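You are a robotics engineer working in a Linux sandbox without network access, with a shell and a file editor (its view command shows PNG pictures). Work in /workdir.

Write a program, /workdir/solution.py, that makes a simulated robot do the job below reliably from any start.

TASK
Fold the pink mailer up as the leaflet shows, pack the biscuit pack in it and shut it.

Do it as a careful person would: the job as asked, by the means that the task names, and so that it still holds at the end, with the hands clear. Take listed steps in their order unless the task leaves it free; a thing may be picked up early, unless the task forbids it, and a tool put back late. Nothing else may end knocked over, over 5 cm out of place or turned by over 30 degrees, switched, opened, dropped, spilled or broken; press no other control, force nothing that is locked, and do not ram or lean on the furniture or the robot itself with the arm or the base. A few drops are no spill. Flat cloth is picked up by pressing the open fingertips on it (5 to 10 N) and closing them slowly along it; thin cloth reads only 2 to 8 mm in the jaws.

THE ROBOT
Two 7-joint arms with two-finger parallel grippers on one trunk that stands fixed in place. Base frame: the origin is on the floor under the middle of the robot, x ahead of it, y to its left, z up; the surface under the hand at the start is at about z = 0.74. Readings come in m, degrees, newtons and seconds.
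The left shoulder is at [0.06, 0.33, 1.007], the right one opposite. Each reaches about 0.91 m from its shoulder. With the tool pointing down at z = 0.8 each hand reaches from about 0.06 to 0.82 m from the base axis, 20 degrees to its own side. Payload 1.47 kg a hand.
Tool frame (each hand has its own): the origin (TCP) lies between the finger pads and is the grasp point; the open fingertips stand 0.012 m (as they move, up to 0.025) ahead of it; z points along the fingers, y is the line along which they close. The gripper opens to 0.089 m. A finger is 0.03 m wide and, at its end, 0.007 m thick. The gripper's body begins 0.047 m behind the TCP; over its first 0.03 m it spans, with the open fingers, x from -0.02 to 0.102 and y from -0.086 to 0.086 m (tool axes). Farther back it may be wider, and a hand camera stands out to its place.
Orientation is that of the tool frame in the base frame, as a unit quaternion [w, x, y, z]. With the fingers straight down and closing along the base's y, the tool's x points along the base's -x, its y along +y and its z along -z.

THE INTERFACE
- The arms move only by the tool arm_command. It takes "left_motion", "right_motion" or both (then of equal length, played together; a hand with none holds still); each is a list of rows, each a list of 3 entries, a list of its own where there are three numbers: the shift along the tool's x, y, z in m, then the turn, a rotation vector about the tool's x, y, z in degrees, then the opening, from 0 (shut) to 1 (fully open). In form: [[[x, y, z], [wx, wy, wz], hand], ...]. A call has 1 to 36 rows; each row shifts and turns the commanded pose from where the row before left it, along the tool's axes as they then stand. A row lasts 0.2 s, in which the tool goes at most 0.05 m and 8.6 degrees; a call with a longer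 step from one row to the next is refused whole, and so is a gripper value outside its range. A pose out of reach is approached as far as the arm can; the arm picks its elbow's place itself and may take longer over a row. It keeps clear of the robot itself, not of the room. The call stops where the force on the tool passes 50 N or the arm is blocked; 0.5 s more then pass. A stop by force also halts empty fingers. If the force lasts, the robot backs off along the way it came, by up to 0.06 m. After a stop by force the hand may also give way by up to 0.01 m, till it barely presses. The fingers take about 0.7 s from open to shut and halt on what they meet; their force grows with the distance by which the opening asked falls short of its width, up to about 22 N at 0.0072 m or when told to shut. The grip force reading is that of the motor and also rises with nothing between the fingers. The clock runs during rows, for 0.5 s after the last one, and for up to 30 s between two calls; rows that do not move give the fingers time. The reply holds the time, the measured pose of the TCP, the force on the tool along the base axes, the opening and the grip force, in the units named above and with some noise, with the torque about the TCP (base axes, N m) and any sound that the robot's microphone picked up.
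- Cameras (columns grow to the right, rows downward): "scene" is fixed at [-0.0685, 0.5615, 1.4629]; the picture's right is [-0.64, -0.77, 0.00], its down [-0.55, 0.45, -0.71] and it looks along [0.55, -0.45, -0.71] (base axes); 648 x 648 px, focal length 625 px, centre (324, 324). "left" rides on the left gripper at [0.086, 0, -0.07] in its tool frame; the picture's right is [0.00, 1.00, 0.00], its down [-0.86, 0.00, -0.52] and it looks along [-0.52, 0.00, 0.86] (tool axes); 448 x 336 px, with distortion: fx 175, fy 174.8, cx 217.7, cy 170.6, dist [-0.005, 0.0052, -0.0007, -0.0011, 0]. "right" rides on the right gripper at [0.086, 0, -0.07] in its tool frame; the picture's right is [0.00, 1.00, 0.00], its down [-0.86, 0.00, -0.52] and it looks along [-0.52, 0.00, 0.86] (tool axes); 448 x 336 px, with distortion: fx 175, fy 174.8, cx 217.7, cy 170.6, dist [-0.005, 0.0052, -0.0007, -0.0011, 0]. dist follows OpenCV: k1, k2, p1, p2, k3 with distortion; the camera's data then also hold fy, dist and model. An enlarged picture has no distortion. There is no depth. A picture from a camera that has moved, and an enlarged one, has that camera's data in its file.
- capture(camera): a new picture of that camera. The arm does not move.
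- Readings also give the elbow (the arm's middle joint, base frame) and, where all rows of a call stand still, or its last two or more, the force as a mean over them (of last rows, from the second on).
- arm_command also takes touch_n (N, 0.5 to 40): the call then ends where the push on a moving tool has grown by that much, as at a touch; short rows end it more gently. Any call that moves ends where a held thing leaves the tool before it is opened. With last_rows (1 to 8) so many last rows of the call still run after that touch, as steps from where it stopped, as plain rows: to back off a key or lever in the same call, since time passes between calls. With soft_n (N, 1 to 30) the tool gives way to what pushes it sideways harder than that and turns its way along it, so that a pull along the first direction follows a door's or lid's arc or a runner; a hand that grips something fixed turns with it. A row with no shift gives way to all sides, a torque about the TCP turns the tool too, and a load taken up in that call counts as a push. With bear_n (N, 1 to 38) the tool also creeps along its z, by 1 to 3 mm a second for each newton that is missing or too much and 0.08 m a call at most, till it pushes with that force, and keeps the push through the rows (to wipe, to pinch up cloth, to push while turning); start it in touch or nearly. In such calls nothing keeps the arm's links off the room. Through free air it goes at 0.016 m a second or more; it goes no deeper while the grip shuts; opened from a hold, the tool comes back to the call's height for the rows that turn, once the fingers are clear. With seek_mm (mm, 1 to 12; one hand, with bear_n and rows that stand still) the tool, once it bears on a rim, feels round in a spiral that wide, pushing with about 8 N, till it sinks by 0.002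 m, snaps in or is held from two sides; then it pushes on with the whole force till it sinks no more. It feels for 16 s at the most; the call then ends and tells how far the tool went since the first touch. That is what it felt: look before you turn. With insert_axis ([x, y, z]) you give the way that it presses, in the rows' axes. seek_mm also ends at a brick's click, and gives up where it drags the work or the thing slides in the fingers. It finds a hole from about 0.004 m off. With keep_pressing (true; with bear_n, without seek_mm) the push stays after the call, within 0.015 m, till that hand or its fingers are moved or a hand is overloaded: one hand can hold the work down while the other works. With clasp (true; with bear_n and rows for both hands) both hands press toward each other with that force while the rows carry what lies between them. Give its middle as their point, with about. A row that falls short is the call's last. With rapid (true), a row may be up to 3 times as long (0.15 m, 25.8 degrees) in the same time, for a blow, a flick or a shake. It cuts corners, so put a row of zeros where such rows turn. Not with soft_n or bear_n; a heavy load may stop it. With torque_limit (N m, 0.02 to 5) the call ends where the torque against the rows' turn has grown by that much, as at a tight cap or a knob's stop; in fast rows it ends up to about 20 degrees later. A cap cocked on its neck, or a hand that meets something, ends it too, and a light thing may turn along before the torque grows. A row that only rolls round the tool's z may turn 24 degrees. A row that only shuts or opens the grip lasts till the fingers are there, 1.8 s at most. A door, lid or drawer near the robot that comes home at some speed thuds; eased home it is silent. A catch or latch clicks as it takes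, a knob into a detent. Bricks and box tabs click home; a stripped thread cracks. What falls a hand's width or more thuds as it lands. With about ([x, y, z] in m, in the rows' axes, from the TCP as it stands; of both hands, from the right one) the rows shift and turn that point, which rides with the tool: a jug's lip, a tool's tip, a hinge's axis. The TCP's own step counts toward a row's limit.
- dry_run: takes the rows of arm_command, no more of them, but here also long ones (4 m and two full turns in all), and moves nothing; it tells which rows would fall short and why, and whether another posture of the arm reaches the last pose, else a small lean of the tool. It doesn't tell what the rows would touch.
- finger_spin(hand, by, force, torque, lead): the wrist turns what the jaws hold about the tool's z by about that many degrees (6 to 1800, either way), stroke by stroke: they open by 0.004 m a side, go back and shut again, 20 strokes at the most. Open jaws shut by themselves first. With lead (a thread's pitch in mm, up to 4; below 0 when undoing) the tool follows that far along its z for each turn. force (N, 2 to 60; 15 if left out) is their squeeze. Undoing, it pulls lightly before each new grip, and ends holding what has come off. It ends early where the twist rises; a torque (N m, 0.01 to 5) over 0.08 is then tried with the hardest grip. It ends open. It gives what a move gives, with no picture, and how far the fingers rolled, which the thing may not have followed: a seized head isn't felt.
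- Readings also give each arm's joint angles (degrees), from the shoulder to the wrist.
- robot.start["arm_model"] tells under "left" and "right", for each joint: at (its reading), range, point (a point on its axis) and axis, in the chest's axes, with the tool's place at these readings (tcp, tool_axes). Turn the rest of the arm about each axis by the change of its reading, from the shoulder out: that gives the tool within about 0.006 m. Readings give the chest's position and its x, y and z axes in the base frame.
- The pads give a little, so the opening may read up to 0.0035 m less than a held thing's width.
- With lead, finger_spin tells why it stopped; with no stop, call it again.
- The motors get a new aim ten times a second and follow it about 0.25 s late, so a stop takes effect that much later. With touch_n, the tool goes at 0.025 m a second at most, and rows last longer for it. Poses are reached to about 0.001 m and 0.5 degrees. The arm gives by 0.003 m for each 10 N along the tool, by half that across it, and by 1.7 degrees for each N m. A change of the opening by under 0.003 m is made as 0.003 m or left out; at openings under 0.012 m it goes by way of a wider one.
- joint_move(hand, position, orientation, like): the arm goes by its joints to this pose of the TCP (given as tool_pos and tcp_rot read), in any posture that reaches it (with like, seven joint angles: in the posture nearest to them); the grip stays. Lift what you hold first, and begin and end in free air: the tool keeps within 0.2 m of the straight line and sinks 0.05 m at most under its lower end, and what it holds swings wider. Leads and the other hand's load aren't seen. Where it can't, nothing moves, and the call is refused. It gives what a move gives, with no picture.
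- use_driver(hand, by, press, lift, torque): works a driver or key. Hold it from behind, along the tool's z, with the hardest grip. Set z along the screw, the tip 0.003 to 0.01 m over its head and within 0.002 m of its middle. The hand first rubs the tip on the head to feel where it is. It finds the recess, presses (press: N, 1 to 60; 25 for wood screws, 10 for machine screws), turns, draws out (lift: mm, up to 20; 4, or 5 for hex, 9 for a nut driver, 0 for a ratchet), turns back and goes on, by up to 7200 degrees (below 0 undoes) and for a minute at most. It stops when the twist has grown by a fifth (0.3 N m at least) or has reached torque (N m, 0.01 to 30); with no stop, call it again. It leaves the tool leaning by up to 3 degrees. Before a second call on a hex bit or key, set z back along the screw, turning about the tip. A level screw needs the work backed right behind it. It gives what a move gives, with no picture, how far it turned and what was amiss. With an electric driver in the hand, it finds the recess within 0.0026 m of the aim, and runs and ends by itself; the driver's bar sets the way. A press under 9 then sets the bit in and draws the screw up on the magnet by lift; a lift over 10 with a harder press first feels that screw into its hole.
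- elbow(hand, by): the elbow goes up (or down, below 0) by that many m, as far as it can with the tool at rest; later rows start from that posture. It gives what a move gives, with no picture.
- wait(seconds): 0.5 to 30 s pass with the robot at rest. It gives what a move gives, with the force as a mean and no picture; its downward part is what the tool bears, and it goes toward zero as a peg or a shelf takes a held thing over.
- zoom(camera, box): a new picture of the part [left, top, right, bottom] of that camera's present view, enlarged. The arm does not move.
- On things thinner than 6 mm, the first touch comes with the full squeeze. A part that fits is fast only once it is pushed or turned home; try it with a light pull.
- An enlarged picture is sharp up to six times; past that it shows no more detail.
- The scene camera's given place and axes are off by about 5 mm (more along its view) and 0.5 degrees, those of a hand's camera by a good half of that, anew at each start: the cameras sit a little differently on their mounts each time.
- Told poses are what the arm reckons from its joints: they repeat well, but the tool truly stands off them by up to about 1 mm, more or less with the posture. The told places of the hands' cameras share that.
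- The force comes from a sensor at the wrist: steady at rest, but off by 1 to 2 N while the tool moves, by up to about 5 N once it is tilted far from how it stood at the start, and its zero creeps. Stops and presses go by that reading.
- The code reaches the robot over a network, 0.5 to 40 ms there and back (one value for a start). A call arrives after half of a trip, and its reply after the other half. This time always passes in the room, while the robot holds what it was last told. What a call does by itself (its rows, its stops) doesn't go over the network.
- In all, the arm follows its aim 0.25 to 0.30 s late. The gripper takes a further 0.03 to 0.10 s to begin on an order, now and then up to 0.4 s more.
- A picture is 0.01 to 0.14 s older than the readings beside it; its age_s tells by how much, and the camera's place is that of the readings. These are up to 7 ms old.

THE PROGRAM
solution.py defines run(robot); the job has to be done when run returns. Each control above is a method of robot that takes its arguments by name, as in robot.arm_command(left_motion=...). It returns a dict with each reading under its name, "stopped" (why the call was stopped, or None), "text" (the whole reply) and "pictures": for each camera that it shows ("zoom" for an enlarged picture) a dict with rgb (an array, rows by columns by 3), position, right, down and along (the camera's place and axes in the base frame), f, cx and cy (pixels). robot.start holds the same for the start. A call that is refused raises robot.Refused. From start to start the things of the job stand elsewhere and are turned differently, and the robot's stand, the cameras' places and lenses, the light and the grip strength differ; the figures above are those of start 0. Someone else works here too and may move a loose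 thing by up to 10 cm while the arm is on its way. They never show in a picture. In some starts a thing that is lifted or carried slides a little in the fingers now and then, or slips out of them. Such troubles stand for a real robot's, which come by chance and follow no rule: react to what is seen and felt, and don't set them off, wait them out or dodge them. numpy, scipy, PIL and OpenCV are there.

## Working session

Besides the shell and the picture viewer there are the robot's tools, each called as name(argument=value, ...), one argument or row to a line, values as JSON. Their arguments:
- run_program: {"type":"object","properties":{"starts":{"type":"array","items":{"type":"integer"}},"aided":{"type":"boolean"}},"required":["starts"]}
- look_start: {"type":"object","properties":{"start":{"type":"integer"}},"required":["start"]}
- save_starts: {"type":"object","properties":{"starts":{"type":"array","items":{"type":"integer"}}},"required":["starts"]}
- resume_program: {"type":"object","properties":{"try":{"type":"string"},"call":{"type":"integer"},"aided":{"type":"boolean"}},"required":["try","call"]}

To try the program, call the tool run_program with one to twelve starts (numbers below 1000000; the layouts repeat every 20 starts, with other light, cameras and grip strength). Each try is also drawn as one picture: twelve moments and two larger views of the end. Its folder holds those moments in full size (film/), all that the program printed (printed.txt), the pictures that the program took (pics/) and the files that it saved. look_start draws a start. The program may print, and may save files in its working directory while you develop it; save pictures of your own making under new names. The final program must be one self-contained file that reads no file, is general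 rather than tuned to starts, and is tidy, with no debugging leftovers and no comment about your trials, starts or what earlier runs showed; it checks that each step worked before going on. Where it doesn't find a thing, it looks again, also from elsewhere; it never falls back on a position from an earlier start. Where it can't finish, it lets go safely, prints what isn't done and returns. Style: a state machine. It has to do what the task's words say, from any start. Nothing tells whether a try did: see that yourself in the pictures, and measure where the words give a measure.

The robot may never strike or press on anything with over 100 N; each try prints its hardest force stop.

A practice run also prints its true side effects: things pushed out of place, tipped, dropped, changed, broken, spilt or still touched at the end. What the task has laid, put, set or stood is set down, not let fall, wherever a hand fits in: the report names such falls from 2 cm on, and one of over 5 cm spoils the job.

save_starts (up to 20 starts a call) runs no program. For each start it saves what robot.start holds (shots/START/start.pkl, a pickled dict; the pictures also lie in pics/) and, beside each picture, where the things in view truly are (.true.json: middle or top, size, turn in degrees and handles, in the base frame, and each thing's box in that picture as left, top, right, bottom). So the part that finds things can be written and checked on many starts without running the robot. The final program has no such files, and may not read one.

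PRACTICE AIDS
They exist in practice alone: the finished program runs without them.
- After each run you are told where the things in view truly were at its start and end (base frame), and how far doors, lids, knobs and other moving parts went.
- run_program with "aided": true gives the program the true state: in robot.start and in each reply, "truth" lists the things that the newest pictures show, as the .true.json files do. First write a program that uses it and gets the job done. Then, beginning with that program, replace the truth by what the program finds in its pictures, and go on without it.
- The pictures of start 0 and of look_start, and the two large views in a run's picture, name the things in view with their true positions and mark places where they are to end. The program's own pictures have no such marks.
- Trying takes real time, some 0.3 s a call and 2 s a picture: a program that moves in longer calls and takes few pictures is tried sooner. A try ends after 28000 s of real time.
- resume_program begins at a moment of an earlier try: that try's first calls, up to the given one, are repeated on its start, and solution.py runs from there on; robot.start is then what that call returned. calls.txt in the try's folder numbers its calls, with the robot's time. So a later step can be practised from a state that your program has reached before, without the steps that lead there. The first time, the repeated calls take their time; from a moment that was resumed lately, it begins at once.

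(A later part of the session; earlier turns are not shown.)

```bash
cd /workdir && cat src/p1.py src/p3.py; cat h6.py h7.py; cat src/dev.py
```

```text
"""Fold the pink mailer as its leaflet shows, put the biscuit pack in and shut the lid.

Lengths are millimetres, angles degrees, forces newtons. The mailer's own frame has its origin on
the table under the middle of the base, with u toward the lid, v to the left and z up. Level
directions are given as bearings in that frame: 0 toward the lid, 90 to the left.
"""
import re
from collections import Counter, namedtuple

import cv2
import numpy as np
from scipy.optimize import least_squares
from scipy.spatial.distance import cdist
from scipy.spatial.transform import Rotation

X, Y, Z = np.eye(3)
SIDE = {'left': 1, 'right': -1}
OTHER = {'left': 'right', 'right': 'left'}
CAMERAS = ('left', 'right', 'scene')
TABLE = 740.0
CARD = 3.0
SPAN = 88.8


class Setback(Exception):
    """A step did not go as planned."""


# ---------------------------------------------------------------- geometry

def cos_sin(angle):
    return np.cos(np.radians(angle)), np.sin(np.radians(angle))


def bearing(angle):
    return np.array([*cos_sin(angle), 0.0])


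def turn(axis, angle):
    return cv2.Rodrigues(np.asarray(axis, float) * np.radians(angle))[0]


def turn_between(start, end):
    """Rotation vector, in the axes of start, that leads from one orientation to another."""
    return np.degrees(Rotation.from_matrix(start.T @ end).as_rotvec())


def tool_axes(camera, lean=0, toward=0):
    """Fingers down, the hand's camera on one bearing and the wrist leaning toward another."""
    return turn(bearing(toward + 90), lean) @ turn(Z, camera) @ np.diag([1.0, -1.0, -1.0])


def finger_reach(opening):
    """How far the fingertips stand ahead of the TCP; they swing on 55 mm links."""
    return np.sqrt(55 ** 2 - (SPAN / 2 * opening - 9.5) ** 2) - 30.45


Step = namedtuple('Step', 'point axes opening rows', defaults=(None, None, None, 1))
STILL = Step(rows=2)


# ---------------------------------------------------------------- the mailer

Panel = namedtuple('Panel', 'parent hinge axis outline')


def cut_blank():
    """The panels of the flat blank, each after the one that it is hinged to."""
    def mirror(points, u, v):
        return [(u * a, v * b) for a, b in points]

    def both(half, u, v):
        return half + mirror(half[::-1], u, v)

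    notch = [(-105.2 + 11 * s, 11 * c) for c, s in map(cos_sin, (0, 30, 60, 80))]
    corner = [(231 + 22 * s, 55 + 22 * c) for c, s in map(cos_sin, (0, 22, 45, 68, 90))]
    ear = [(55.5, 90), (55.5, 133), (59.5, 137.4), (87, 137.4), (101.3, 112.6), (102.7, 90)]
    wing = [(108, 82), (109.2, 89), (112.5, 96.3), (118, 103), (127.2, 111.2), (138.3, 118.8),
            (150.5, 125.3), (184.1, 125.3), (199.6, 82)]
    outer = both([(53.7, 93.2), (53.7, 146.4)], -1, 1)
    top = both([(49.7, 146.4), (49.7, 153.1)], -1, 1)
    inner = both([(49.6, 153.1), (46.7, 202.8), (37, 202.8), (37, 205.1), (17, 205.1), (17, 202.8)], -1, 1)
    panels = {
        'base': Panel(None, None, None, both([(-52.5, 93.2), (52.5, 93.2)], 1, -1)),
        'front': Panel('base', (-52.5, 0), Y, both([(-52.5, 90), (-105.2, 90)] + notch, 1, -1)),
        'back': Panel('base', (52.5, 0), -Y, both([(52.5, 90), (105.6, 90)], 1, -1)),
        'lid': Panel('back', (105.6, 0), -Y, both([(105.6, 82), (207.2, 82)], 1, -1)),
        'tuck': Panel('lid', (207.2, 0), -Y, both([(207.2, 77)] + corner, 1, -1))}
    for side, s in SIDE.items():
        for name, parent, v, outline in (
                ('front ear', 'front', 90, mirror(ear, -1, 1)), ('back ear', 'back', 90, ear),
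                ('wing', 'lid', 82, wing), ('outer', 'base', 93.2, outer),
                ('top', f'{side} outer', 146.4, top), ('inner', f'{side} top', 153.1, inner)):
            panels[f'{side} {name}'] = Panel(parent, (0, s * v), s * X, mirror(outline, 1, s))
    return panels


PANELS = cut_blank()
NAMES = list(PANELS)
CREASES = NAMES[1:]
SLOTS = [[(16.4 * u, 83.6 * v), (38.1 * u, 83.6 * v), (38.1 * u, 88.7 * v), (16.4 * u, 88.7 * v)]
         for u in (1, -1) for v in (1, -1)]


def fold(angles):
    """Rotation and shift of every panel for these crease angles; the others lie flat."""
    places = {'base': (np.eye(3), np.zeros(3))}
    for name, panel in PANELS.items():
        if panel.parent:
            axes, shift = places[panel.parent]
            bend = turn(panel.axis, angles.get(name, 0))
            hinge = np.array([*panel.hinge, CARD / 2])
            places[name] = axes @ bend, shift + axes @ (hinge - bend @ hinge)
    return places


def folded(panel, point, angles):
    """Where a point of the flat blank gets to, and the normal of its panel's outer face."""
    axes, shift = fold(angles)[panel]
    return axes @ point + shift, -axes[:, 2]


def side_angles(side, outer, top, inner):
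    return {f'{side} outer': outer, f'{side} top': top, f'{side} inner': inner}


class Mailer:
    """Where the mailer lies and how far each crease is folded."""

    def __init__(self, x, y, heading):
        self.angles = {name: 0.0 for name in PANELS if name != 'base'}
        self.put(x, y, heading)

    def put(self, x, y, heading):
        self.origin, self.heading, self.axes = np.array([x, y, TABLE]), heading, turn(Z, heading)

    def to_base(self, points):
        return self.origin + np.asarray(points, float) @ self.axes.T

    def from_base(self, points):
        return (points - self.origin) @ self.axes

    def corners(self):
        return self.to_base([axes @ (u, v, 0) + shift for name, (axes, shift) in fold(self.angles).items()
                             for u, v in PANELS[name].outline])

    def aim(self, camera, lean=0, toward=0):
        return self.axes @ tool_axes(camera, lean, toward)

    def tip(self, point, axes, opening=0, finger=None, out=0, rows=1):
        """The step that brings the middle between the fingertips to a point.

        With finger, it is the tip of the finger on that bearing, out millimetres behind its pad.
        """
        side = 0 if finger is None else np.sign(axes[:, 1] @ self.axes @ bearing(finger))
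        offset = [0, side * (SPAN / 2 * opening + out), finger_reach(opening)]
        return Step(self.to_base(point) - axes @ offset, axes, opening, rows)

    def touch(self, panel, u, v, axes, angles):
        """The step in which the shut fingers meet a panel's outer face, folded to these angles."""
        point, normal = folded(panel, (u, v, 0), angles)
        x, y, z = -axes.T @ self.axes @ normal
        bulk = max(14.5 * abs(x) + 6.5 * abs(y), 8 * abs(x) + 13.5 * abs(y) - 10 * z)
        return self.tip(point + normal * bulk, axes)


# ---------------------------------------------------------------- the arms

class Arms:
    """Moves the hands through steps that are given in the base frame."""

    def __init__(self, robot):
        self.robot = robot
        self.reading = robot.start
        self.model = robot.start['arm_model']
        self.chest = np.array(robot.start['chest position']) * 1000
        self.chest_axes = np.array(robot.start['chest axes']).T
        self.goal = {}
        self.clicks = 0
        self.loaded = False
        for hand in SIDE:
            self.settle(hand, min(1.0, self.width(hand) / SPAN))

    def point(self, hand):
        return np.array(self.reading[f'{hand}_tool_pos']) * 1000

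    def axes(self, hand):
        w, *xyz = self.reading[f'{hand}_tcp_rot']
        return Rotation.from_quat([*xyz, w]).as_matrix()

    def force(self, hand):
        return np.array(self.reading[f'{hand}_contact_force'])

    def width(self, hand):
        return self.reading[f'{hand}_width'] * 1000

    def shoulder(self, hand):
        return self.chest + self.chest_axes @ self.model[hand]['point'][0] * 1000

    def give(self, hand):
        """How far the hand yields to each newton that pushes it up: the arm swings outward too."""
        outward = (self.point(hand) - self.shoulder(hand)) * [1, 1, 0]
        return 0.27 * outward / np.linalg.norm(outward) + 0.5 * Z

    def settle(self, hand, opening):
        """Take the measured pose as the commanded one, as the robot does after a stop."""
        self.goal[hand] = Step(self.point(hand), self.axes(hand), opening)

    def shifted(self, hand, shift, rows=1):
        return Step(self.goal[hand].point + shift, rows=rows)

    def wait(self, seconds):
        self.reading = self.robot.wait(seconds=seconds)

    def track(self, hand, steps, speed, spin):
        """One pose for each row of 0.2 s along the steps."""
        poses, last = [], self.goal[hand]
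        for step in steps:
            step = Step(*(old if new is None else new for old, new in zip(last, step)))
            shift, twist = step.point - last.point, turn_between(last.axes, step.axes)
            seconds = max(np.linalg.norm(shift) / speed, np.linalg.norm(twist) / spin)
            count = max(step.rows, int(np.ceil(seconds / 0.2 - 1e-6)))
            poses += [Step(last.point + shift * part, last.axes @ turn(twist, part),
                           last.opening + (step.opening - last.opening) * part)
                      for part in np.arange(1, count + 1) / count]
            last = step
        return poses

    def move(self, hand, *steps, speed=200, spin=40):
        self.move_both({hand: steps}, speed, spin)

    def move_both(self, paths, speed=200, spin=40):
        """Play the paths together; a stop by force or a pose out of reach is a setback.

        The robot also stops where card that touched both fingers comes free. That is no mishap,
        so both hands take up their poses again and go on.
        """
        tracks = {hand: self.track(hand, steps, speed, spin) for hand, steps in paths.items()}
        for _ in range(12):
            count = min(36, max(map(len, tracks.values())))
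            if not count:
                return
            poses = {hand: tracks.get(hand, []) for hand in SIDE}
            poses = {hand: (row + [(row or [self.goal[hand]])[-1]] * count)[:count] for hand, row in poses.items()}
            stop = self.play({hand: poses[hand] for hand in tracks})
            if not stop:
                self.check_reached(tracks)
                tracks = {hand: track[count:] for hand, track in tracks.items()}
                continue
            row = re.search(r'row (\d+)', stop)
            done = min(count, int(row[1])) - 1 if row else count - 1
            for hand in SIDE:
                self.settle(hand, poses[hand][done].opening)
            if self.loaded or 'left the tool' not in stop:
                raise Setback(stop)
            tracks = {hand: self.track(hand, [poses[hand][done]._replace(rows=3)], speed, spin)
                      + tracks.get(hand, [])[done + 1:] for hand in SIDE}
        raise Setback('the move was stopped again and again')

    def feel(self, hand, step, speed):
        """Go slowly toward a pose; tells whether something stopped the hand on the way."""
        stop = self.play({hand: self.track(hand, [step], speed, 40)}, touch_n=6)
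        if stop:
            for each in SIDE:
                self.settle(each, self.goal[each].opening)
        return bool(stop)

    def play(self, tracks, **options):
        for hand, poses in tracks.items():
            rows = options[f'{hand}_motion'] = []
            for last, pose in zip([self.goal[hand], *poses], poses):
                rows.append([(last.axes.T @ (pose.point - last.point) / 1000).tolist(),
                             turn_between(last.axes, pose.axes).tolist(), float(np.clip(pose.opening, 0, 1))])
        self.reading = self.robot.arm_command(**options)
        self.goal.update({hand: poses[-1] for hand, poses in tracks.items()})
        self.clicks += ' '.join(re.findall(r'^heard.*', self.reading['text'], re.M)).count('click')
        return self.reading['stopped']

    def check_reached(self, hands):
        worst = 0
        for hand in hands:
            miss = np.linalg.norm(self.point(hand) - self.goal[hand].point) - 1.2 * np.linalg.norm(self.force(hand))
            worst = max(worst, miss)
            if miss > 2:
                self.settle(hand, self.goal[hand].opening)
        if worst > 8:
            raise Setback('a hand fell short of its place')

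    def forward(self, hand, joints):
        model, axes, shift = self.model[hand], np.eye(3), np.zeros(3)
        for point, axis, at, joint in zip(model['point'], model['axis'], model['at'], joints):
            bend = turn(axis, joint - at)
            axes, shift = axes @ bend, shift + axes @ (point - bend @ point)
        return (self.chest + self.chest_axes @ (axes @ model['tcp'] + shift) * 1000,
                self.chest_axes @ axes @ np.transpose(model['tool_axes']))

    def posture(self, hand, step, seed=None):
        """Joint angles for a pose with the elbow up, the forearm unrolled and the limits far off."""
        low, high = np.transpose(self.model[hand]['range'])
        x, y, _ = step.point - self.shoulder(hand)
        swivel = self.model[hand]['axis'][0][2] * np.degrees(np.arctan2(y, x))

        def misfit(joints):
            point, axes = self.forward(hand, joints)
            return np.r_[point - step.point, 5 * turn_between(axes, step.axes), 0.02 * joints[2], 0.005 * joints[4],
                         0.03 * np.maximum(0, np.maximum(low + 20 - joints, joints - high + 20))]

        seeds = [[swivel, 20, 0, 120, 0, pitch, roll] for pitch in (50, -45) for roll in (-120, 0, 120)]
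        fits = [least_squares(misfit, joints, bounds=(low, high), max_nfev=30)
                for joints in (seeds if seed is None else [seed])]
        return min(fits, key=lambda fit: fit.cost).x

    def swing(self, hand, step, work=None):
        """Go through free air by the joints, into the posture that suits the work to follow, and come to rest."""
        like = self.posture(hand, step, work and self.posture(hand, work))
        *xyz, w = Rotation.from_matrix(step.axes).as_quat().tolist()
        self.reading = self.robot.joint_move(hand=hand, position=(step.point / 1000).tolist(),
                                             orientation=[w, *xyz], like=like.tolist())
        self.goal[hand] = Step(step.point, step.axes, self.goal[hand].opening)
        if self.reading['stopped']:
            for each in SIDE:
                self.settle(each, self.goal[each].opening)
            raise Setback(self.reading['stopped'])
        self.move(hand, Step(opening=step.opening))


def HOOK(job):
    arms = job.arms; mv = arms.move; en = job.engage
    def move(hand, *steps, **k):
        mv(hand, *steps, **k)
        if ENG[0]:
            m = job.mailer; g = arms.goal[hand]; y = g.axes[:, 1] * np.sign(g.axes[:, 1] @ m.axes[:, 0]) * arms.width(hand) / 2
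            tip = arms.point(hand) + arms.axes(hand)[:, 2] * finger_reach(g.opening) - y
            job.robot.capture(camera='scene')
            print('    ', job.robot.n, m.from_base(tip), 'give', m.axes.T @ (arms.point(hand) - g.point), *[(m.axes.T @ arms.force(x)) for x in SIDE], 'true', m.from_base(np.r_[job.robot.pose()[:2], 0])[:2])
    def engage(*a):
        ENG[0] = 1
        try: return en(*a)
        finally: ENG[0] = 0
    ft = job.feel_table
    def feel():
        l = ft(); print('    give level', l); return l
    arms.move = move; job.engage = engage; job.feel_table = feel
ENG = [0]
_H6 = HOOK
def HOOK(job):
    _H6(job); arms = job.arms; mv = arms.move
    def move(hand, *steps, **k):
        mv(hand, *steps, **k)
        if STATE[0] == ('press_lid',) and k.get('speed') == 50:
            job.robot.capture(camera='scene'); m = job.mailer
            print('    press', m.from_base(arms.point(hand) + arms.axes(hand)[:, 2] * finger_reach(0)), m.axes.T @ arms.force(hand), job.robot.ang['lid'])
    arms.move = move


# ================================================================ dev
import pickle, builtins, traceback
np.set_printoptions(precision=1, suppress=True, linewidth=200)
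_log = open('log.txt', 'w')
def print(*a):
    _log.write(' '.join(str(x) for x in a).replace('[ ', '[').replace('  ', ' ') + '\n'); _log.flush()
TN = {'front wall': 'front', 'back wall': 'back', 'lid': 'lid', 'tuck flap': 'tuck'}
for _s in SIDE:
    TN.update({f'{_s} front ear': f'{_s} front ear', f'{_s} back ear': f'{_s} back ear', f'{_s} lid wing': f'{_s} wing',
               f'{_s} outer wall': f'{_s} outer', f'{_s} wall top': f'{_s} top', f'{_s} inner wall': f'{_s} inner'})
def ab(n): return ''.join(w[0] for w in n.split()).upper()
class Spy:
    def __init__(s, robot):
        s.r = robot; s.Refused = robot.Refused; s.start = dict(robot.start); s.n = 0; s.now = {}; s.T = {}; s.ang = {}; s.clock = 0
        if 'arm_model' not in s.start:
            st = pickle.load(open('/workdir/shots/19/start.pkl', 'rb')); s.start['arm_model'] = st['arm_model']
        s.note(robot.start); s.last = robot.start
    def note(s, r):
        t = r.get('truth')
        if t:
            t = t['things'] if isinstance(t, dict) else t
            s.now = {x['name'].replace('pink mailer ', ''): x for x in t}; s.T.update(s.now)
            s.ang.update({TN[n]: x['now'] for n, x in s.now.items() if n in TN and 'now' in x})
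        if 'clock' in r: s.clock = r['clock']; s.last = r
    def __getattr__(s, name):
        def call(**kw):
            r = getattr(s.r, name)(**kw); s.n += 1; s.note(r)
            if r.get('stopped'): print('  STOP', s.n, r['stopped'][:110])
            h = re.findall(r'^heard.*', r.get('text', ''), re.M)
            if h: print('  ', s.n, *h)
            if name == 'joint_move' and VERBOSE: print('  jm', kw['hand'][0], np.round(kw['like']).astype(int), np.round(np.array(r[kw['hand'] + '_joint angles']) - kw['like']).astype(int))
            if name == 'arm_command' and VERBOSE:
                o = []
                for h in SIDE:
                    if h + '_motion' in kw:
                        f = np.array(r[h + '_contact_force']); q = np.array(r[h + '_joint angles'])
                        if np.linalg.norm(f) > 1.5 or abs(q[2]) > 25: o += [h[0], (JOB.mailer.axes.T @ f) if JOB.mailer else f, 'w%.1f' % (r[h + '_width'] * 1000)] + ([q.astype(int)] if abs(q[2]) > 25 else [])
                if o: print('  ', s.n, *o)
            if name in ('zoom', 'capture'):
                pic = r['pictures']['zoom' if name == 'zoom' else kw['camera']]
                m = JOB.mailer
                pickle.dump(dict(pic=pic, cam=kw['camera'], now=getattr(s, 'now', {}), T=dict(s.T), ang=dict(s.ang), state=STATE[0], tag=TAG[0], reading={k: v for k, v in s.last.items() if k.startswith(('left', 'right'))},
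                                 belief=(m.origin.copy(), m.heading, dict(m.angles)) if m else None), open('v%03d.pkl' % s.n, 'wb'))
            return r
        return call
    def pose(s):
        m = s.T['pink mailer']; return m['centre'][0] * 1000, m['centre'][1] * 1000, (m['yaw'] + 90 + 180) % 360 - 180
STATE = [None]; TAG = [None]; VERBOSE = 0
def show(spy):
    m = spy.T.get('pink mailer')
    return ('%.0f %.0f %.0f t%s ' % (*spy.pose(), m['tilt']) if m else '') + ' '.join('%s=%.0f' % (ab(n), a) for n, a in sorted(spy.ang.items()) if abs(a - SHOWN.get(n, 0)) > 1.5 and not SHOWN.update({n: a}))
SHOWN = {}
LASTFIT = [None]
_holds = Fit.support
def _h(self): LASTFIT[0] = self; return _holds(self)
Fit.support = _h
class LogEyes(Eyes):
    def err(s, m, creases=(), got=None):
        r = s.robot; f = LASTFIT[0]; ev = '%.0f/%.0f' % tuple(f.evidence().sum((1, 2))) if f else ''
        if 'pink mailer' not in r.T: return '%.0f %.0f %.0f %s ' % (*m.origin[:2], m.heading, ev) + ' '.join('%s=%.0f%s' % (ab(c), m.angles[c], '?' * bool(got and np.isnan(got[c]))) for c in creases)
        x, y, h = r.pose(); e = np.r_[-m.from_base(np.array([x, y, TABLE]))[:2], m.heading - h]
        return '%.0f %.0f %.0f e%s %s ' % (x, y, h, e, ev) + ' '.join('%s=%.0f%+.0f%s' % (ab(c), r.ang.get(c, 0), m.angles[c] - r.ang.get(c, 0), '?' * bool(got and np.isnan(got[c]))) for c in creases)
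    def search(s, m, creases):
        ok = Eyes.search(s, m, creases); print('  search', ok, s.robot.n, s.err(m, sorted(creases))); return ok
    def calibrate(s, m, views):
        Eyes.calibrate(s, m, views); print('  calib', s.err(m))
    def measure(s, m, hands, creases):
        TAG[0] = (s.robot.n, tuple(creases))
        try: got = Eyes.measure(s, m, hands, creases)
        except Setback: print('  BAD look', s.robot.n, s.err(m, creases)); raise
        finally: TAG[0] = None
        print('  look', s.robot.n, s.err(m, creases, got)); return got
    def find_pack(s, camera, floor=TABLE, near=None):
        p = Eyes.find_pack(s, camera, floor, near); t = s.robot.T.get('biscuit pack'); o = ''
        if t: o = 'true %s %.0f' % (np.array(t['centre']) * 1000, t['yaw']) + (' e%s %.0f' % (p.centre[:2] - np.array(t['centre'][:2]) * 1000, (p.along - t['yaw'] + 90) % 180 - 90) if p else '')
        print('  pack', s.robot.n, camera, p and '%s %.0f %.2f' % (JOB.mailer.from_base(p.centre)[:2], p.along, p.likeness), o); return p
def _wrap(name):
    f = getattr(Job, name)
    def g(self, *a):
        STATE[0] = (name, *a); print('==', name, *a, 'call', self.robot.n, 't=%.0f' % self.robot.clock)
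        if self.mailer: pickle.dump(dict(state=STATE[0], mailer=vars(self.mailer), holding={h: (n, [tuple(x) for x in w]) for h, (n, w) in self.holding.items()}, goal={h: tuple(g) for h, g in self.arms.goal.items()}, work=self.work_place, carried=self.carried, loose=self.loose, clicks=self.arms.clicks, n=self.robot.n, T=self.robot.T, ang=self.robot.ang, model=self.arms.model, eyes={k: v for k, v in vars(self.eyes).items() if k not in ('robot', 'arms')}), open('s%03d.pkl' % self.robot.n, 'wb'))
        if STOP_AT and STOP_AT(STATE[0], self): raise SystemExit
        return f(self, *a)
    setattr(Job, name, g)
for _n in 'survey crease_back crease_front fold_front fold_back carry fold_ear square_back raise_side roll_side fold_wing fold_tuck pack check_pack shut press_lid'.split(): _wrap(_n)
STOP_AT = None; RESUME = None; HOOK = None
def run(robot):
    global JOB
    st = pickle.load(open(RESUME, 'rb')) if RESUME else None
    if st and 'left_tool_pos' not in robot.start: robot.start = {**robot.start, **robot.arm_command(left_motion=[[[0, 0, 0], [0, 0, 0], float(st['goal']['left'][2])]])}; st['n'] += 1
    if st: robot.start = {**robot.start, 'pictures': {}}
    spy = Spy(robot); JOB = job = Job(spy); state = ('survey',)
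    job.eyes = LogEyes.__new__(LogEyes); job.eyes.__init__(spy, job.arms) if 'pictures' in spy.start and not st else vars(job.eyes).update(robot=spy, arms=job.arms)
    if st:
        job.mailer = Mailer(0, 0, 0); vars(job.mailer).update(st['mailer']); state = st['state']; spy.n = st['n']; spy.T = {**st['T'], **spy.T}; spy.ang = {**st['ang'], **spy.ang}
        job.holding = {h: (n, [Step(*x) for x in w]) for h, (n, w) in st['holding'].items()}; job.arms.goal = {h: Step(*g) for h, g in st['goal'].items()}
        job.work_place = st.get('work'); job.carried = st.get('carried'); job.loose = st.get('loose', set()); job.arms.clicks = st.get('clicks', 0); job.arms.model = st['model']; vars(job.eyes).update(st['eyes'])
    try:
        if HOOK: state = HOOK(job) or state
        job.run(state, lost=not st)
    except SystemExit: pass
    except Exception: print(traceback.format_exc())
    print('end t=%.0f' % spy.clock, show(spy))
def stepwise(job, hand):
    """log true angles after every step of this hand's moves"""
    mv = job.arms.move
    def move(h, *steps, **kw):
        if h != hand or len(steps) < 4: return mv(h, *steps, **kw)
        for st in steps:
            mv(h, st, **kw); job.robot.capture(camera='scene'); m = job.mailer
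            print('    tip', m.from_base(job.arms.point(h) + job.arms.goal[h].axes[:, 2] * finger_reach(0)), 'w%.0f' % job.arms.width(h), *[(m.axes.T @ job.arms.force(x)).round() for x in SIDE], show(job.robot))
    job.arms.move = move

def rowwise(job, hand, when):
    """play row by row and log both hands"""
    pl = job.arms.play
    def play(tracks, **k):
        if not when(): return pl(tracks, **k)
        for i in range(len(next(iter(tracks.values())))):
            stop = pl({h: t[i:i + 1] for h, t in tracks.items()}, **k); a = job.arms; m = job.mailer
            print('   row', i, *[x for h in SIDE for x in (h[0], m.axes.T @ (a.point(h) - a.goal[h].point), (m.axes.T @ a.force(h)).round(), np.round(a.reading[h + '_joint angles']).astype(int))])
            if stop: return stop
    job.arms.play = play
```

```bash
cd /workdir && cat fake.py t4.py
```

```text
"""offline kinematic run of the job: arm-arm clearance, joint margins"""
import os,sys,pickle,numpy as np
exec(open('src/p1.py').read()+open('src/p2.py').read()+open('src/p3.py').read()+open('src/p4.py').read())
from scipy.spatial import cKDTree
import clr
np.set_printoptions(precision=0,suppress=True,linewidth=200)
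LEAF=pickle.load(open('leaflets.pkl','rb')); POSES=pickle.load(open('poses.pkl','rb'))
def segd(P,a,b):
    d=b-a; t=np.clip((P-a)@d/(d@d),0,1); return np.linalg.norm(P-a-t[:,None]*d,axis=1)
def chain(arms,h,q):
    m=arms.model[h]; R=np.eye(3); t=np.zeros(3); pts=[]; axs=[]
    for pt,ax,a0,a in zip(m['point'],m['axis'],m['at'],q):
        pts.append(R@pt+t); axs.append(R@ax); Q=turn(ax,a-a0); t=t+R@(np.array(pt)-Q@pt); R=R@Q
    C=arms.chest_axes
    return arms.chest+np.array(pts)@C.T*1000,np.array(axs)@C.T,arms.chest+C@(R@m['tcp']+t)*1000,C@R@np.transpose(m['tool_axes'])
def follow(arms,h,q,step,n=8):
    lo,hi=np.transpose(arms.model[h]['range']); q=np.array(q,float)
    for k in range(n):
        pts,axs,p,R=chain(arms,h,q)
        e=np.r_[step.point-p,300*Rotation.from_matrix(step.axes@R.T).as_rotvec()]
        if np.linalg.norm(e)<.3: break
        J=np.vstack([np.cross(axs,p-pts).T,300*axs.T])[:,[0,1,3,4,5,6]]
        d=np.degrees(J.T@np.linalg.solve(J@J.T+25*np.eye(6),e))
        q[[0,1,3,4,5,6]]+=np.clip(d,-20,20); q=np.clip(q,lo,hi)
    return q,np.linalg.norm(e)
from functools import lru_cache
@lru_cache(None)
def grip(g): return {n:p[::3] for n,p in clr.gripper(g).items()}
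def body(arms,h,q,step):
    pts,axs,_,_=chain(arms,h,q); p,R,g=step[:3]
    e2=pts[4]-axs[4]*((pts[4]-pts[3])@axs[4]); fl=p-R[:,2]*180
    caps=[(pts[1],pts[3],60),(pts[3],e2,55),(e2,pts[4]+(e2-pts[4])*.45,52),(e2,pts[4],45),(pts[4],fl-R[:,2]*50,42),(fl-R[:,2]*30,fl-R[:,2]*105,42)]
    return {n:x@R.T+p for n,x in grip(round(g*5)/5).items()},caps
def gap(A,B):
    (A,ca),(B,cb)=A,B; o=[]
    a=np.vstack(list(A.values())); b=np.vstack(list(B.values()))
    na=np.concatenate([[n]*len(p) for n,p in A.items()]); nb=np.concatenate([[n]*len(p) for n,p in B.items()])
    if np.linalg.norm(a.mean(0)-b.mean(0))<330:
        d,i=cKDTree(a).query(b,distance_upper_bound=80); k=d.argmin()
        if np.isfinite(d[k]): o.append((d[k],'l.'+na[i[k]],'r.'+nb[k]))
    for k,(p,q,r) in enumerate(ca):
        d=segd(b,p,q); o.append((d.min()-r-10,'l.arm%d'%k,'r.'+nb[d.argmin()]))
        for j,(c,d,r2) in enumerate(cb): o.append((segd(c+np.linspace(0,1,20)[:,None]*(d-c),p,q).min()-r-r2-10,'l.arm%d'%k,'r.arm%d'%j))
    for k,(p,q,r) in enumerate(cb):
        d=segd(a,p,q); o.append((d.min()-r-10,'l.'+na[d.argmin()],'r.arm%d'%k))
    return min(o)
class FakeRobot:
    Refused=KeyError
    def __init__(s,k): s.start=pickle.load(open(f'shots/{k}/start.pkl','rb'))
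def setup(k):
    a=Arms(FakeRobot(k)); x,y,h=POSES[k][:3]
    return a,Mailer(x*1000,y*1000,np.degrees(h))
def pair(a,L,R):
    q={h:a.posture(h,s) for h,s in(('left',L),('right',R))}
    return gap(body(a,'left',q['left'],L),body(a,'right',q['right'],R)),q

def cardcloud(m):
    T=fold(m.angles); out=[]; names=[]
    for n,p in PANELS.items():
        if n not in _cp:
            poly=np.array(p.outline,np.float32); lo,hi=poly.min(0),poly.max(0)
            G=np.stack(np.meshgrid(*[np.linspace(a,b,int((b-a)/5)+2) for a,b in zip(lo,hi)]),-1).reshape(-1,2)
            _cp[n]=np.array([[*g,1.5] for g in G if cv2.pointPolygonTest(poly,(float(g[0]),float(g[1])),True)>-.1])
        out.append(m.to_base(_cp[n]@T[n][0].T+T[n][1])); names+=[n]*len(_cp[n])
    return np.vstack(out),names
_cp={};V=0;RECOVER=int(os.environ.get('RECOVER',0))
class FakeArms(Arms):
    clicks=property(lambda s:2*(s.job.now in s.job.rolled or s.job.rolled.add(s.job.now) or 0),lambda s,v:None)
    def begin(s,job,k):
        s.job=job; s.k=k; s.q={h:np.array(s.reading[h+'_joint angles'],float) for h in SIDE}; s.B={}; s.log={}; s.rows=0
        for h in SIDE: s.B[h]=body(s,h,s.q[h],s.goal[h])
    def force(s,h): return s.fake.pop(0) if getattr(s,'fake',0) else 0*Z
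    def width(s,h): return 88.8 if not hasattr(s,'job') else 3 if 'front' in str(s.job.holding.get(h,[''])[0]) else 9.5 if h in s.job.holding else 50
    def wait(s,t): s.rows+=5*t
    def rec(s,kind,val,what):
        key=(s.job.now,kind)
        if key not in s.log or val<s.log[key][0]: s.log[key]=(val,what)
    def check(s,h,step,tag,card=False):
        s.B[h]=body(s,h,s.q[h],step); g=gap(s.B['left'],s.B['right']); s.rec('arms',g[0],f'{g[1]}/{g[2]} {tag}')
        lo,hi=np.transpose(s.model[h]['range']); d=np.minimum(s.q[h]-lo,hi-s.q[h]); s.rec('joint',d.min(),f'{h[0]}.q{d.argmin()+1} {tag}')
        P=np.vstack(list(s.B[h][0].values())); names=np.concatenate([[n]*len(p) for n,p in s.B[h][0].items()])
        m0=s.job.m0; x,y,hd,lean,W,H=LEAF[s.k]; c,sn=cos_sin(lean); A=turn(Z,hd)@np.array([(c,0,sn),(0,1,0),(-sn,0,c)]).T
        def ld(Q):
            U=(Q-[x,y,TABLE])@A; return np.linalg.norm(U-np.clip(U,[0,-W/2,-60],[H,W/2,0]),axis=1)
        d=ld(P); o=[(d.min(),names[d.argmin()])]+[(ld(a+np.linspace(0,1,8)[:,None]*(b-a)).min()-r,'arm%d'%n) for n,(a,b,r) in enumerate(s.B[h][1])]
        s.rec('leaflet',min(o)[0],f'{h[0]}.{min(o)[1]} {tag}')
        o=min([(P[:,1].min(),'hand')]+[(min(a[1],b[1])-r,'arm%d x%.0f z%.0f'%(n,*(a if a[1]<b[1] else b)[[0,2]])) for n,(a,b,r) in enumerate(s.B[h][1]) if n])
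        s.rec('wall',o[0]-min(-478,m0.origin[1]-600),f'{h[0]}.{o[1]} q{s.q[h]} {tag}')
        z=P[names!='finger',2].min()-TABLE; s.rec('table',z+15,f'{h[0]} {tag}')
        if card and s.job.mailer:
            C,n=cardcloud(s.job.mailer); d,i=cKDTree(C).query(P,distance_upper_bound=60); j=d.argmin()
            if np.isfinite(d[j]): s.rec('swing',d[j],f'{h[0]}.{names[j]}/{n[i[j]]} {tag}')
    def where(s):
        f=sys._getframe()
        while f and f.f_code.co_name not in dir(Job): f=f.f_back
        o=[]
        while f and f.f_code.co_name!='run':
            if f.f_code.co_name in dir(Job): o.append(f'{f.f_code.co_name}:{f.f_lineno-OFF}')
            f=f.f_back
        return '<'.join(o[:2])
    def play(s,tracks,**k):
        n=len(next(iter(tracks.values()))); w=s.where(); s.rows+=n+4
        for i in range(n):
            for h,t in tracks.items():
                s.goal[h]=t[i]
                if i%3==0 or i==n-1:
                    s.q[h],e=follow(s,h,s.q[h],t[i]); s.rec('reach',30-30*e,f'{h[0]} {w}'); s.check(h,t[i],w)
    def check_reached(s,h): pass
    def feel(s,h,step,speed): s.move(h,step)
    def point(s,h): return s.goal[h].point if hasattr(s,'job') else Arms.point(s,h)
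    def swing(s,h,step,work=None):
        q=s.posture(h,step,work and s.posture(h,work)); V and print(s.job.now,s.where(),h,q); q0=s.q[h]; w='SW '+s.where(); s.rows+=14
        for t in np.linspace(0,1,10)[1:]:
            s.q[h]=q0+(q-q0)*t; _,_,p,R=chain(s,h,s.q[h]); s.check(h,Step(p,R,s.goal[h].opening),w+' %.1f'%t,True)
        s.rec('reach',30-30*np.linalg.norm(p-step.point),f'{h[0]} {w}')
        s.goal[h]=Step(step.point,step.axes,step.opening)
OFF=sum(len(open(f'src/p{i}.py').readlines()) for i in (1,2,3))
class FakeEyes:
    def __init__(s,job,k): s.job=job; s.k=k
    def view(s,*a): pass
    def calibrate(s,*a): pass
    def measure(s,m,hands,creases):
        j=s.job; j.looks[j.now]+=1; n=j.looks[j.now]
        if j.now[0]=='crease_back' and n>1: m.angles['back']=19
        if j.now[0]=='crease_front' and n>1: m.angles['front']=15
        if j.now[0]=='square_back': m.angles['back']=80 if n==1 else 88
        return dict(m.angles)
    def find_pack(s,camera,floor=TABLE,near=None):
        import json,glob
        m=s.job.mailer
        if floor!=TABLE: return Pack(m.origin,m.heading+90,1)
        for f in glob.glob(f'shots/{s.k}/pics/*.true.json'):
            t=json.load(open(f)); t=t['things'] if isinstance(t,dict) else t
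            for x in t:
                if x['name']=='biscuit pack': return Pack(np.array(x['centre'])*1000,x['yaw'],1)
class FakeJob(Job):
    def __init__(s,k):
        s.robot=FakeRobot(k); s.arms=FakeArms(s.robot); s.eyes=FakeEyes(s,k); s.holding={}; s.tries=Counter(); s.looks=Counter(); s.level=0; s.loose=set(); s.carried=False; s.route=[]; s.rolled=set()
        x,y,h=POSES[k][:3]; s.m0=Mailer(x*1000,y*1000,np.degrees(h)); s.mailer=Mailer(x*1000,y*1000,np.degrees(h)); s.arms.begin(s,k)
    def pin(s,name):
        s.arms.fake=[0*Z,s.mailer.axes@PINS[name].force]
        Job.pin(s,name); s.arms.fake=[]
    def engage(s,edge,axes,force):
        s.arms.move('right',s.mailer.tip(edge,axes,.5,180)); return .8*force
    def go_all(s,until=None):
        state=('survey',)
        while state and state[0]!=until:
            s.now=state; s.tries[state]+=1
            if s.tries[state]>1: print('repeat',state); break
            if RECOVER and state[0]!='survey':
                s.now=('back',)+state; s.back_off()
                if s.loose: s.now=('relook',)+state; s.inspect_from_both_sides(); s.back_off()
                s.now=state
            state=getattr(s,state[0])(*state[1:])
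        return s.arms.log
def report(starts,until=None,lim=dict(arms=35,joint=15,leaflet=40,wall=30,table=25,swing=25,reach=0)):
    from multiprocessing import Pool
    with Pool(2) as p: logs=p.starmap(_go,[(k,until) for k in starts])
    keys=list(dict.fromkeys(k for l in logs for k in l))
    for key in keys:
        bad=sorted((l[key][0],k,l[key][1]) for k,l in zip(starts,logs) if key in l and l[key][0]<lim[key[1]])
        if bad: print(' '.join(key[0]),'|',key[1],'%.0f'%bad[0][0],'s%d'%bad[0][1],bad[0][2],'| also',' '.join('%d:%.0f'%(k,v) for v,k,_ in bad[1:6]))
def _go(k,until): return FakeJob(k).go_all(until)
from fake import *
report([1,3,8,9,12,13],None,dict(arms=21,joint=13,leaflet=20,wall=10,table=20,swing=24,reach=0))
```

```bash
cd /workdir && export OMP_NUM_THREADS=1 && sed -i 's/^    def engage(s,edge,axes,force):/    def feel_table(s): return 0\n&/' fake.py && ./B "$(cat h6.py)" 'STOP_AT=lambda s,j: s[0]=="fold_front"'
```

```text
(no output)
```

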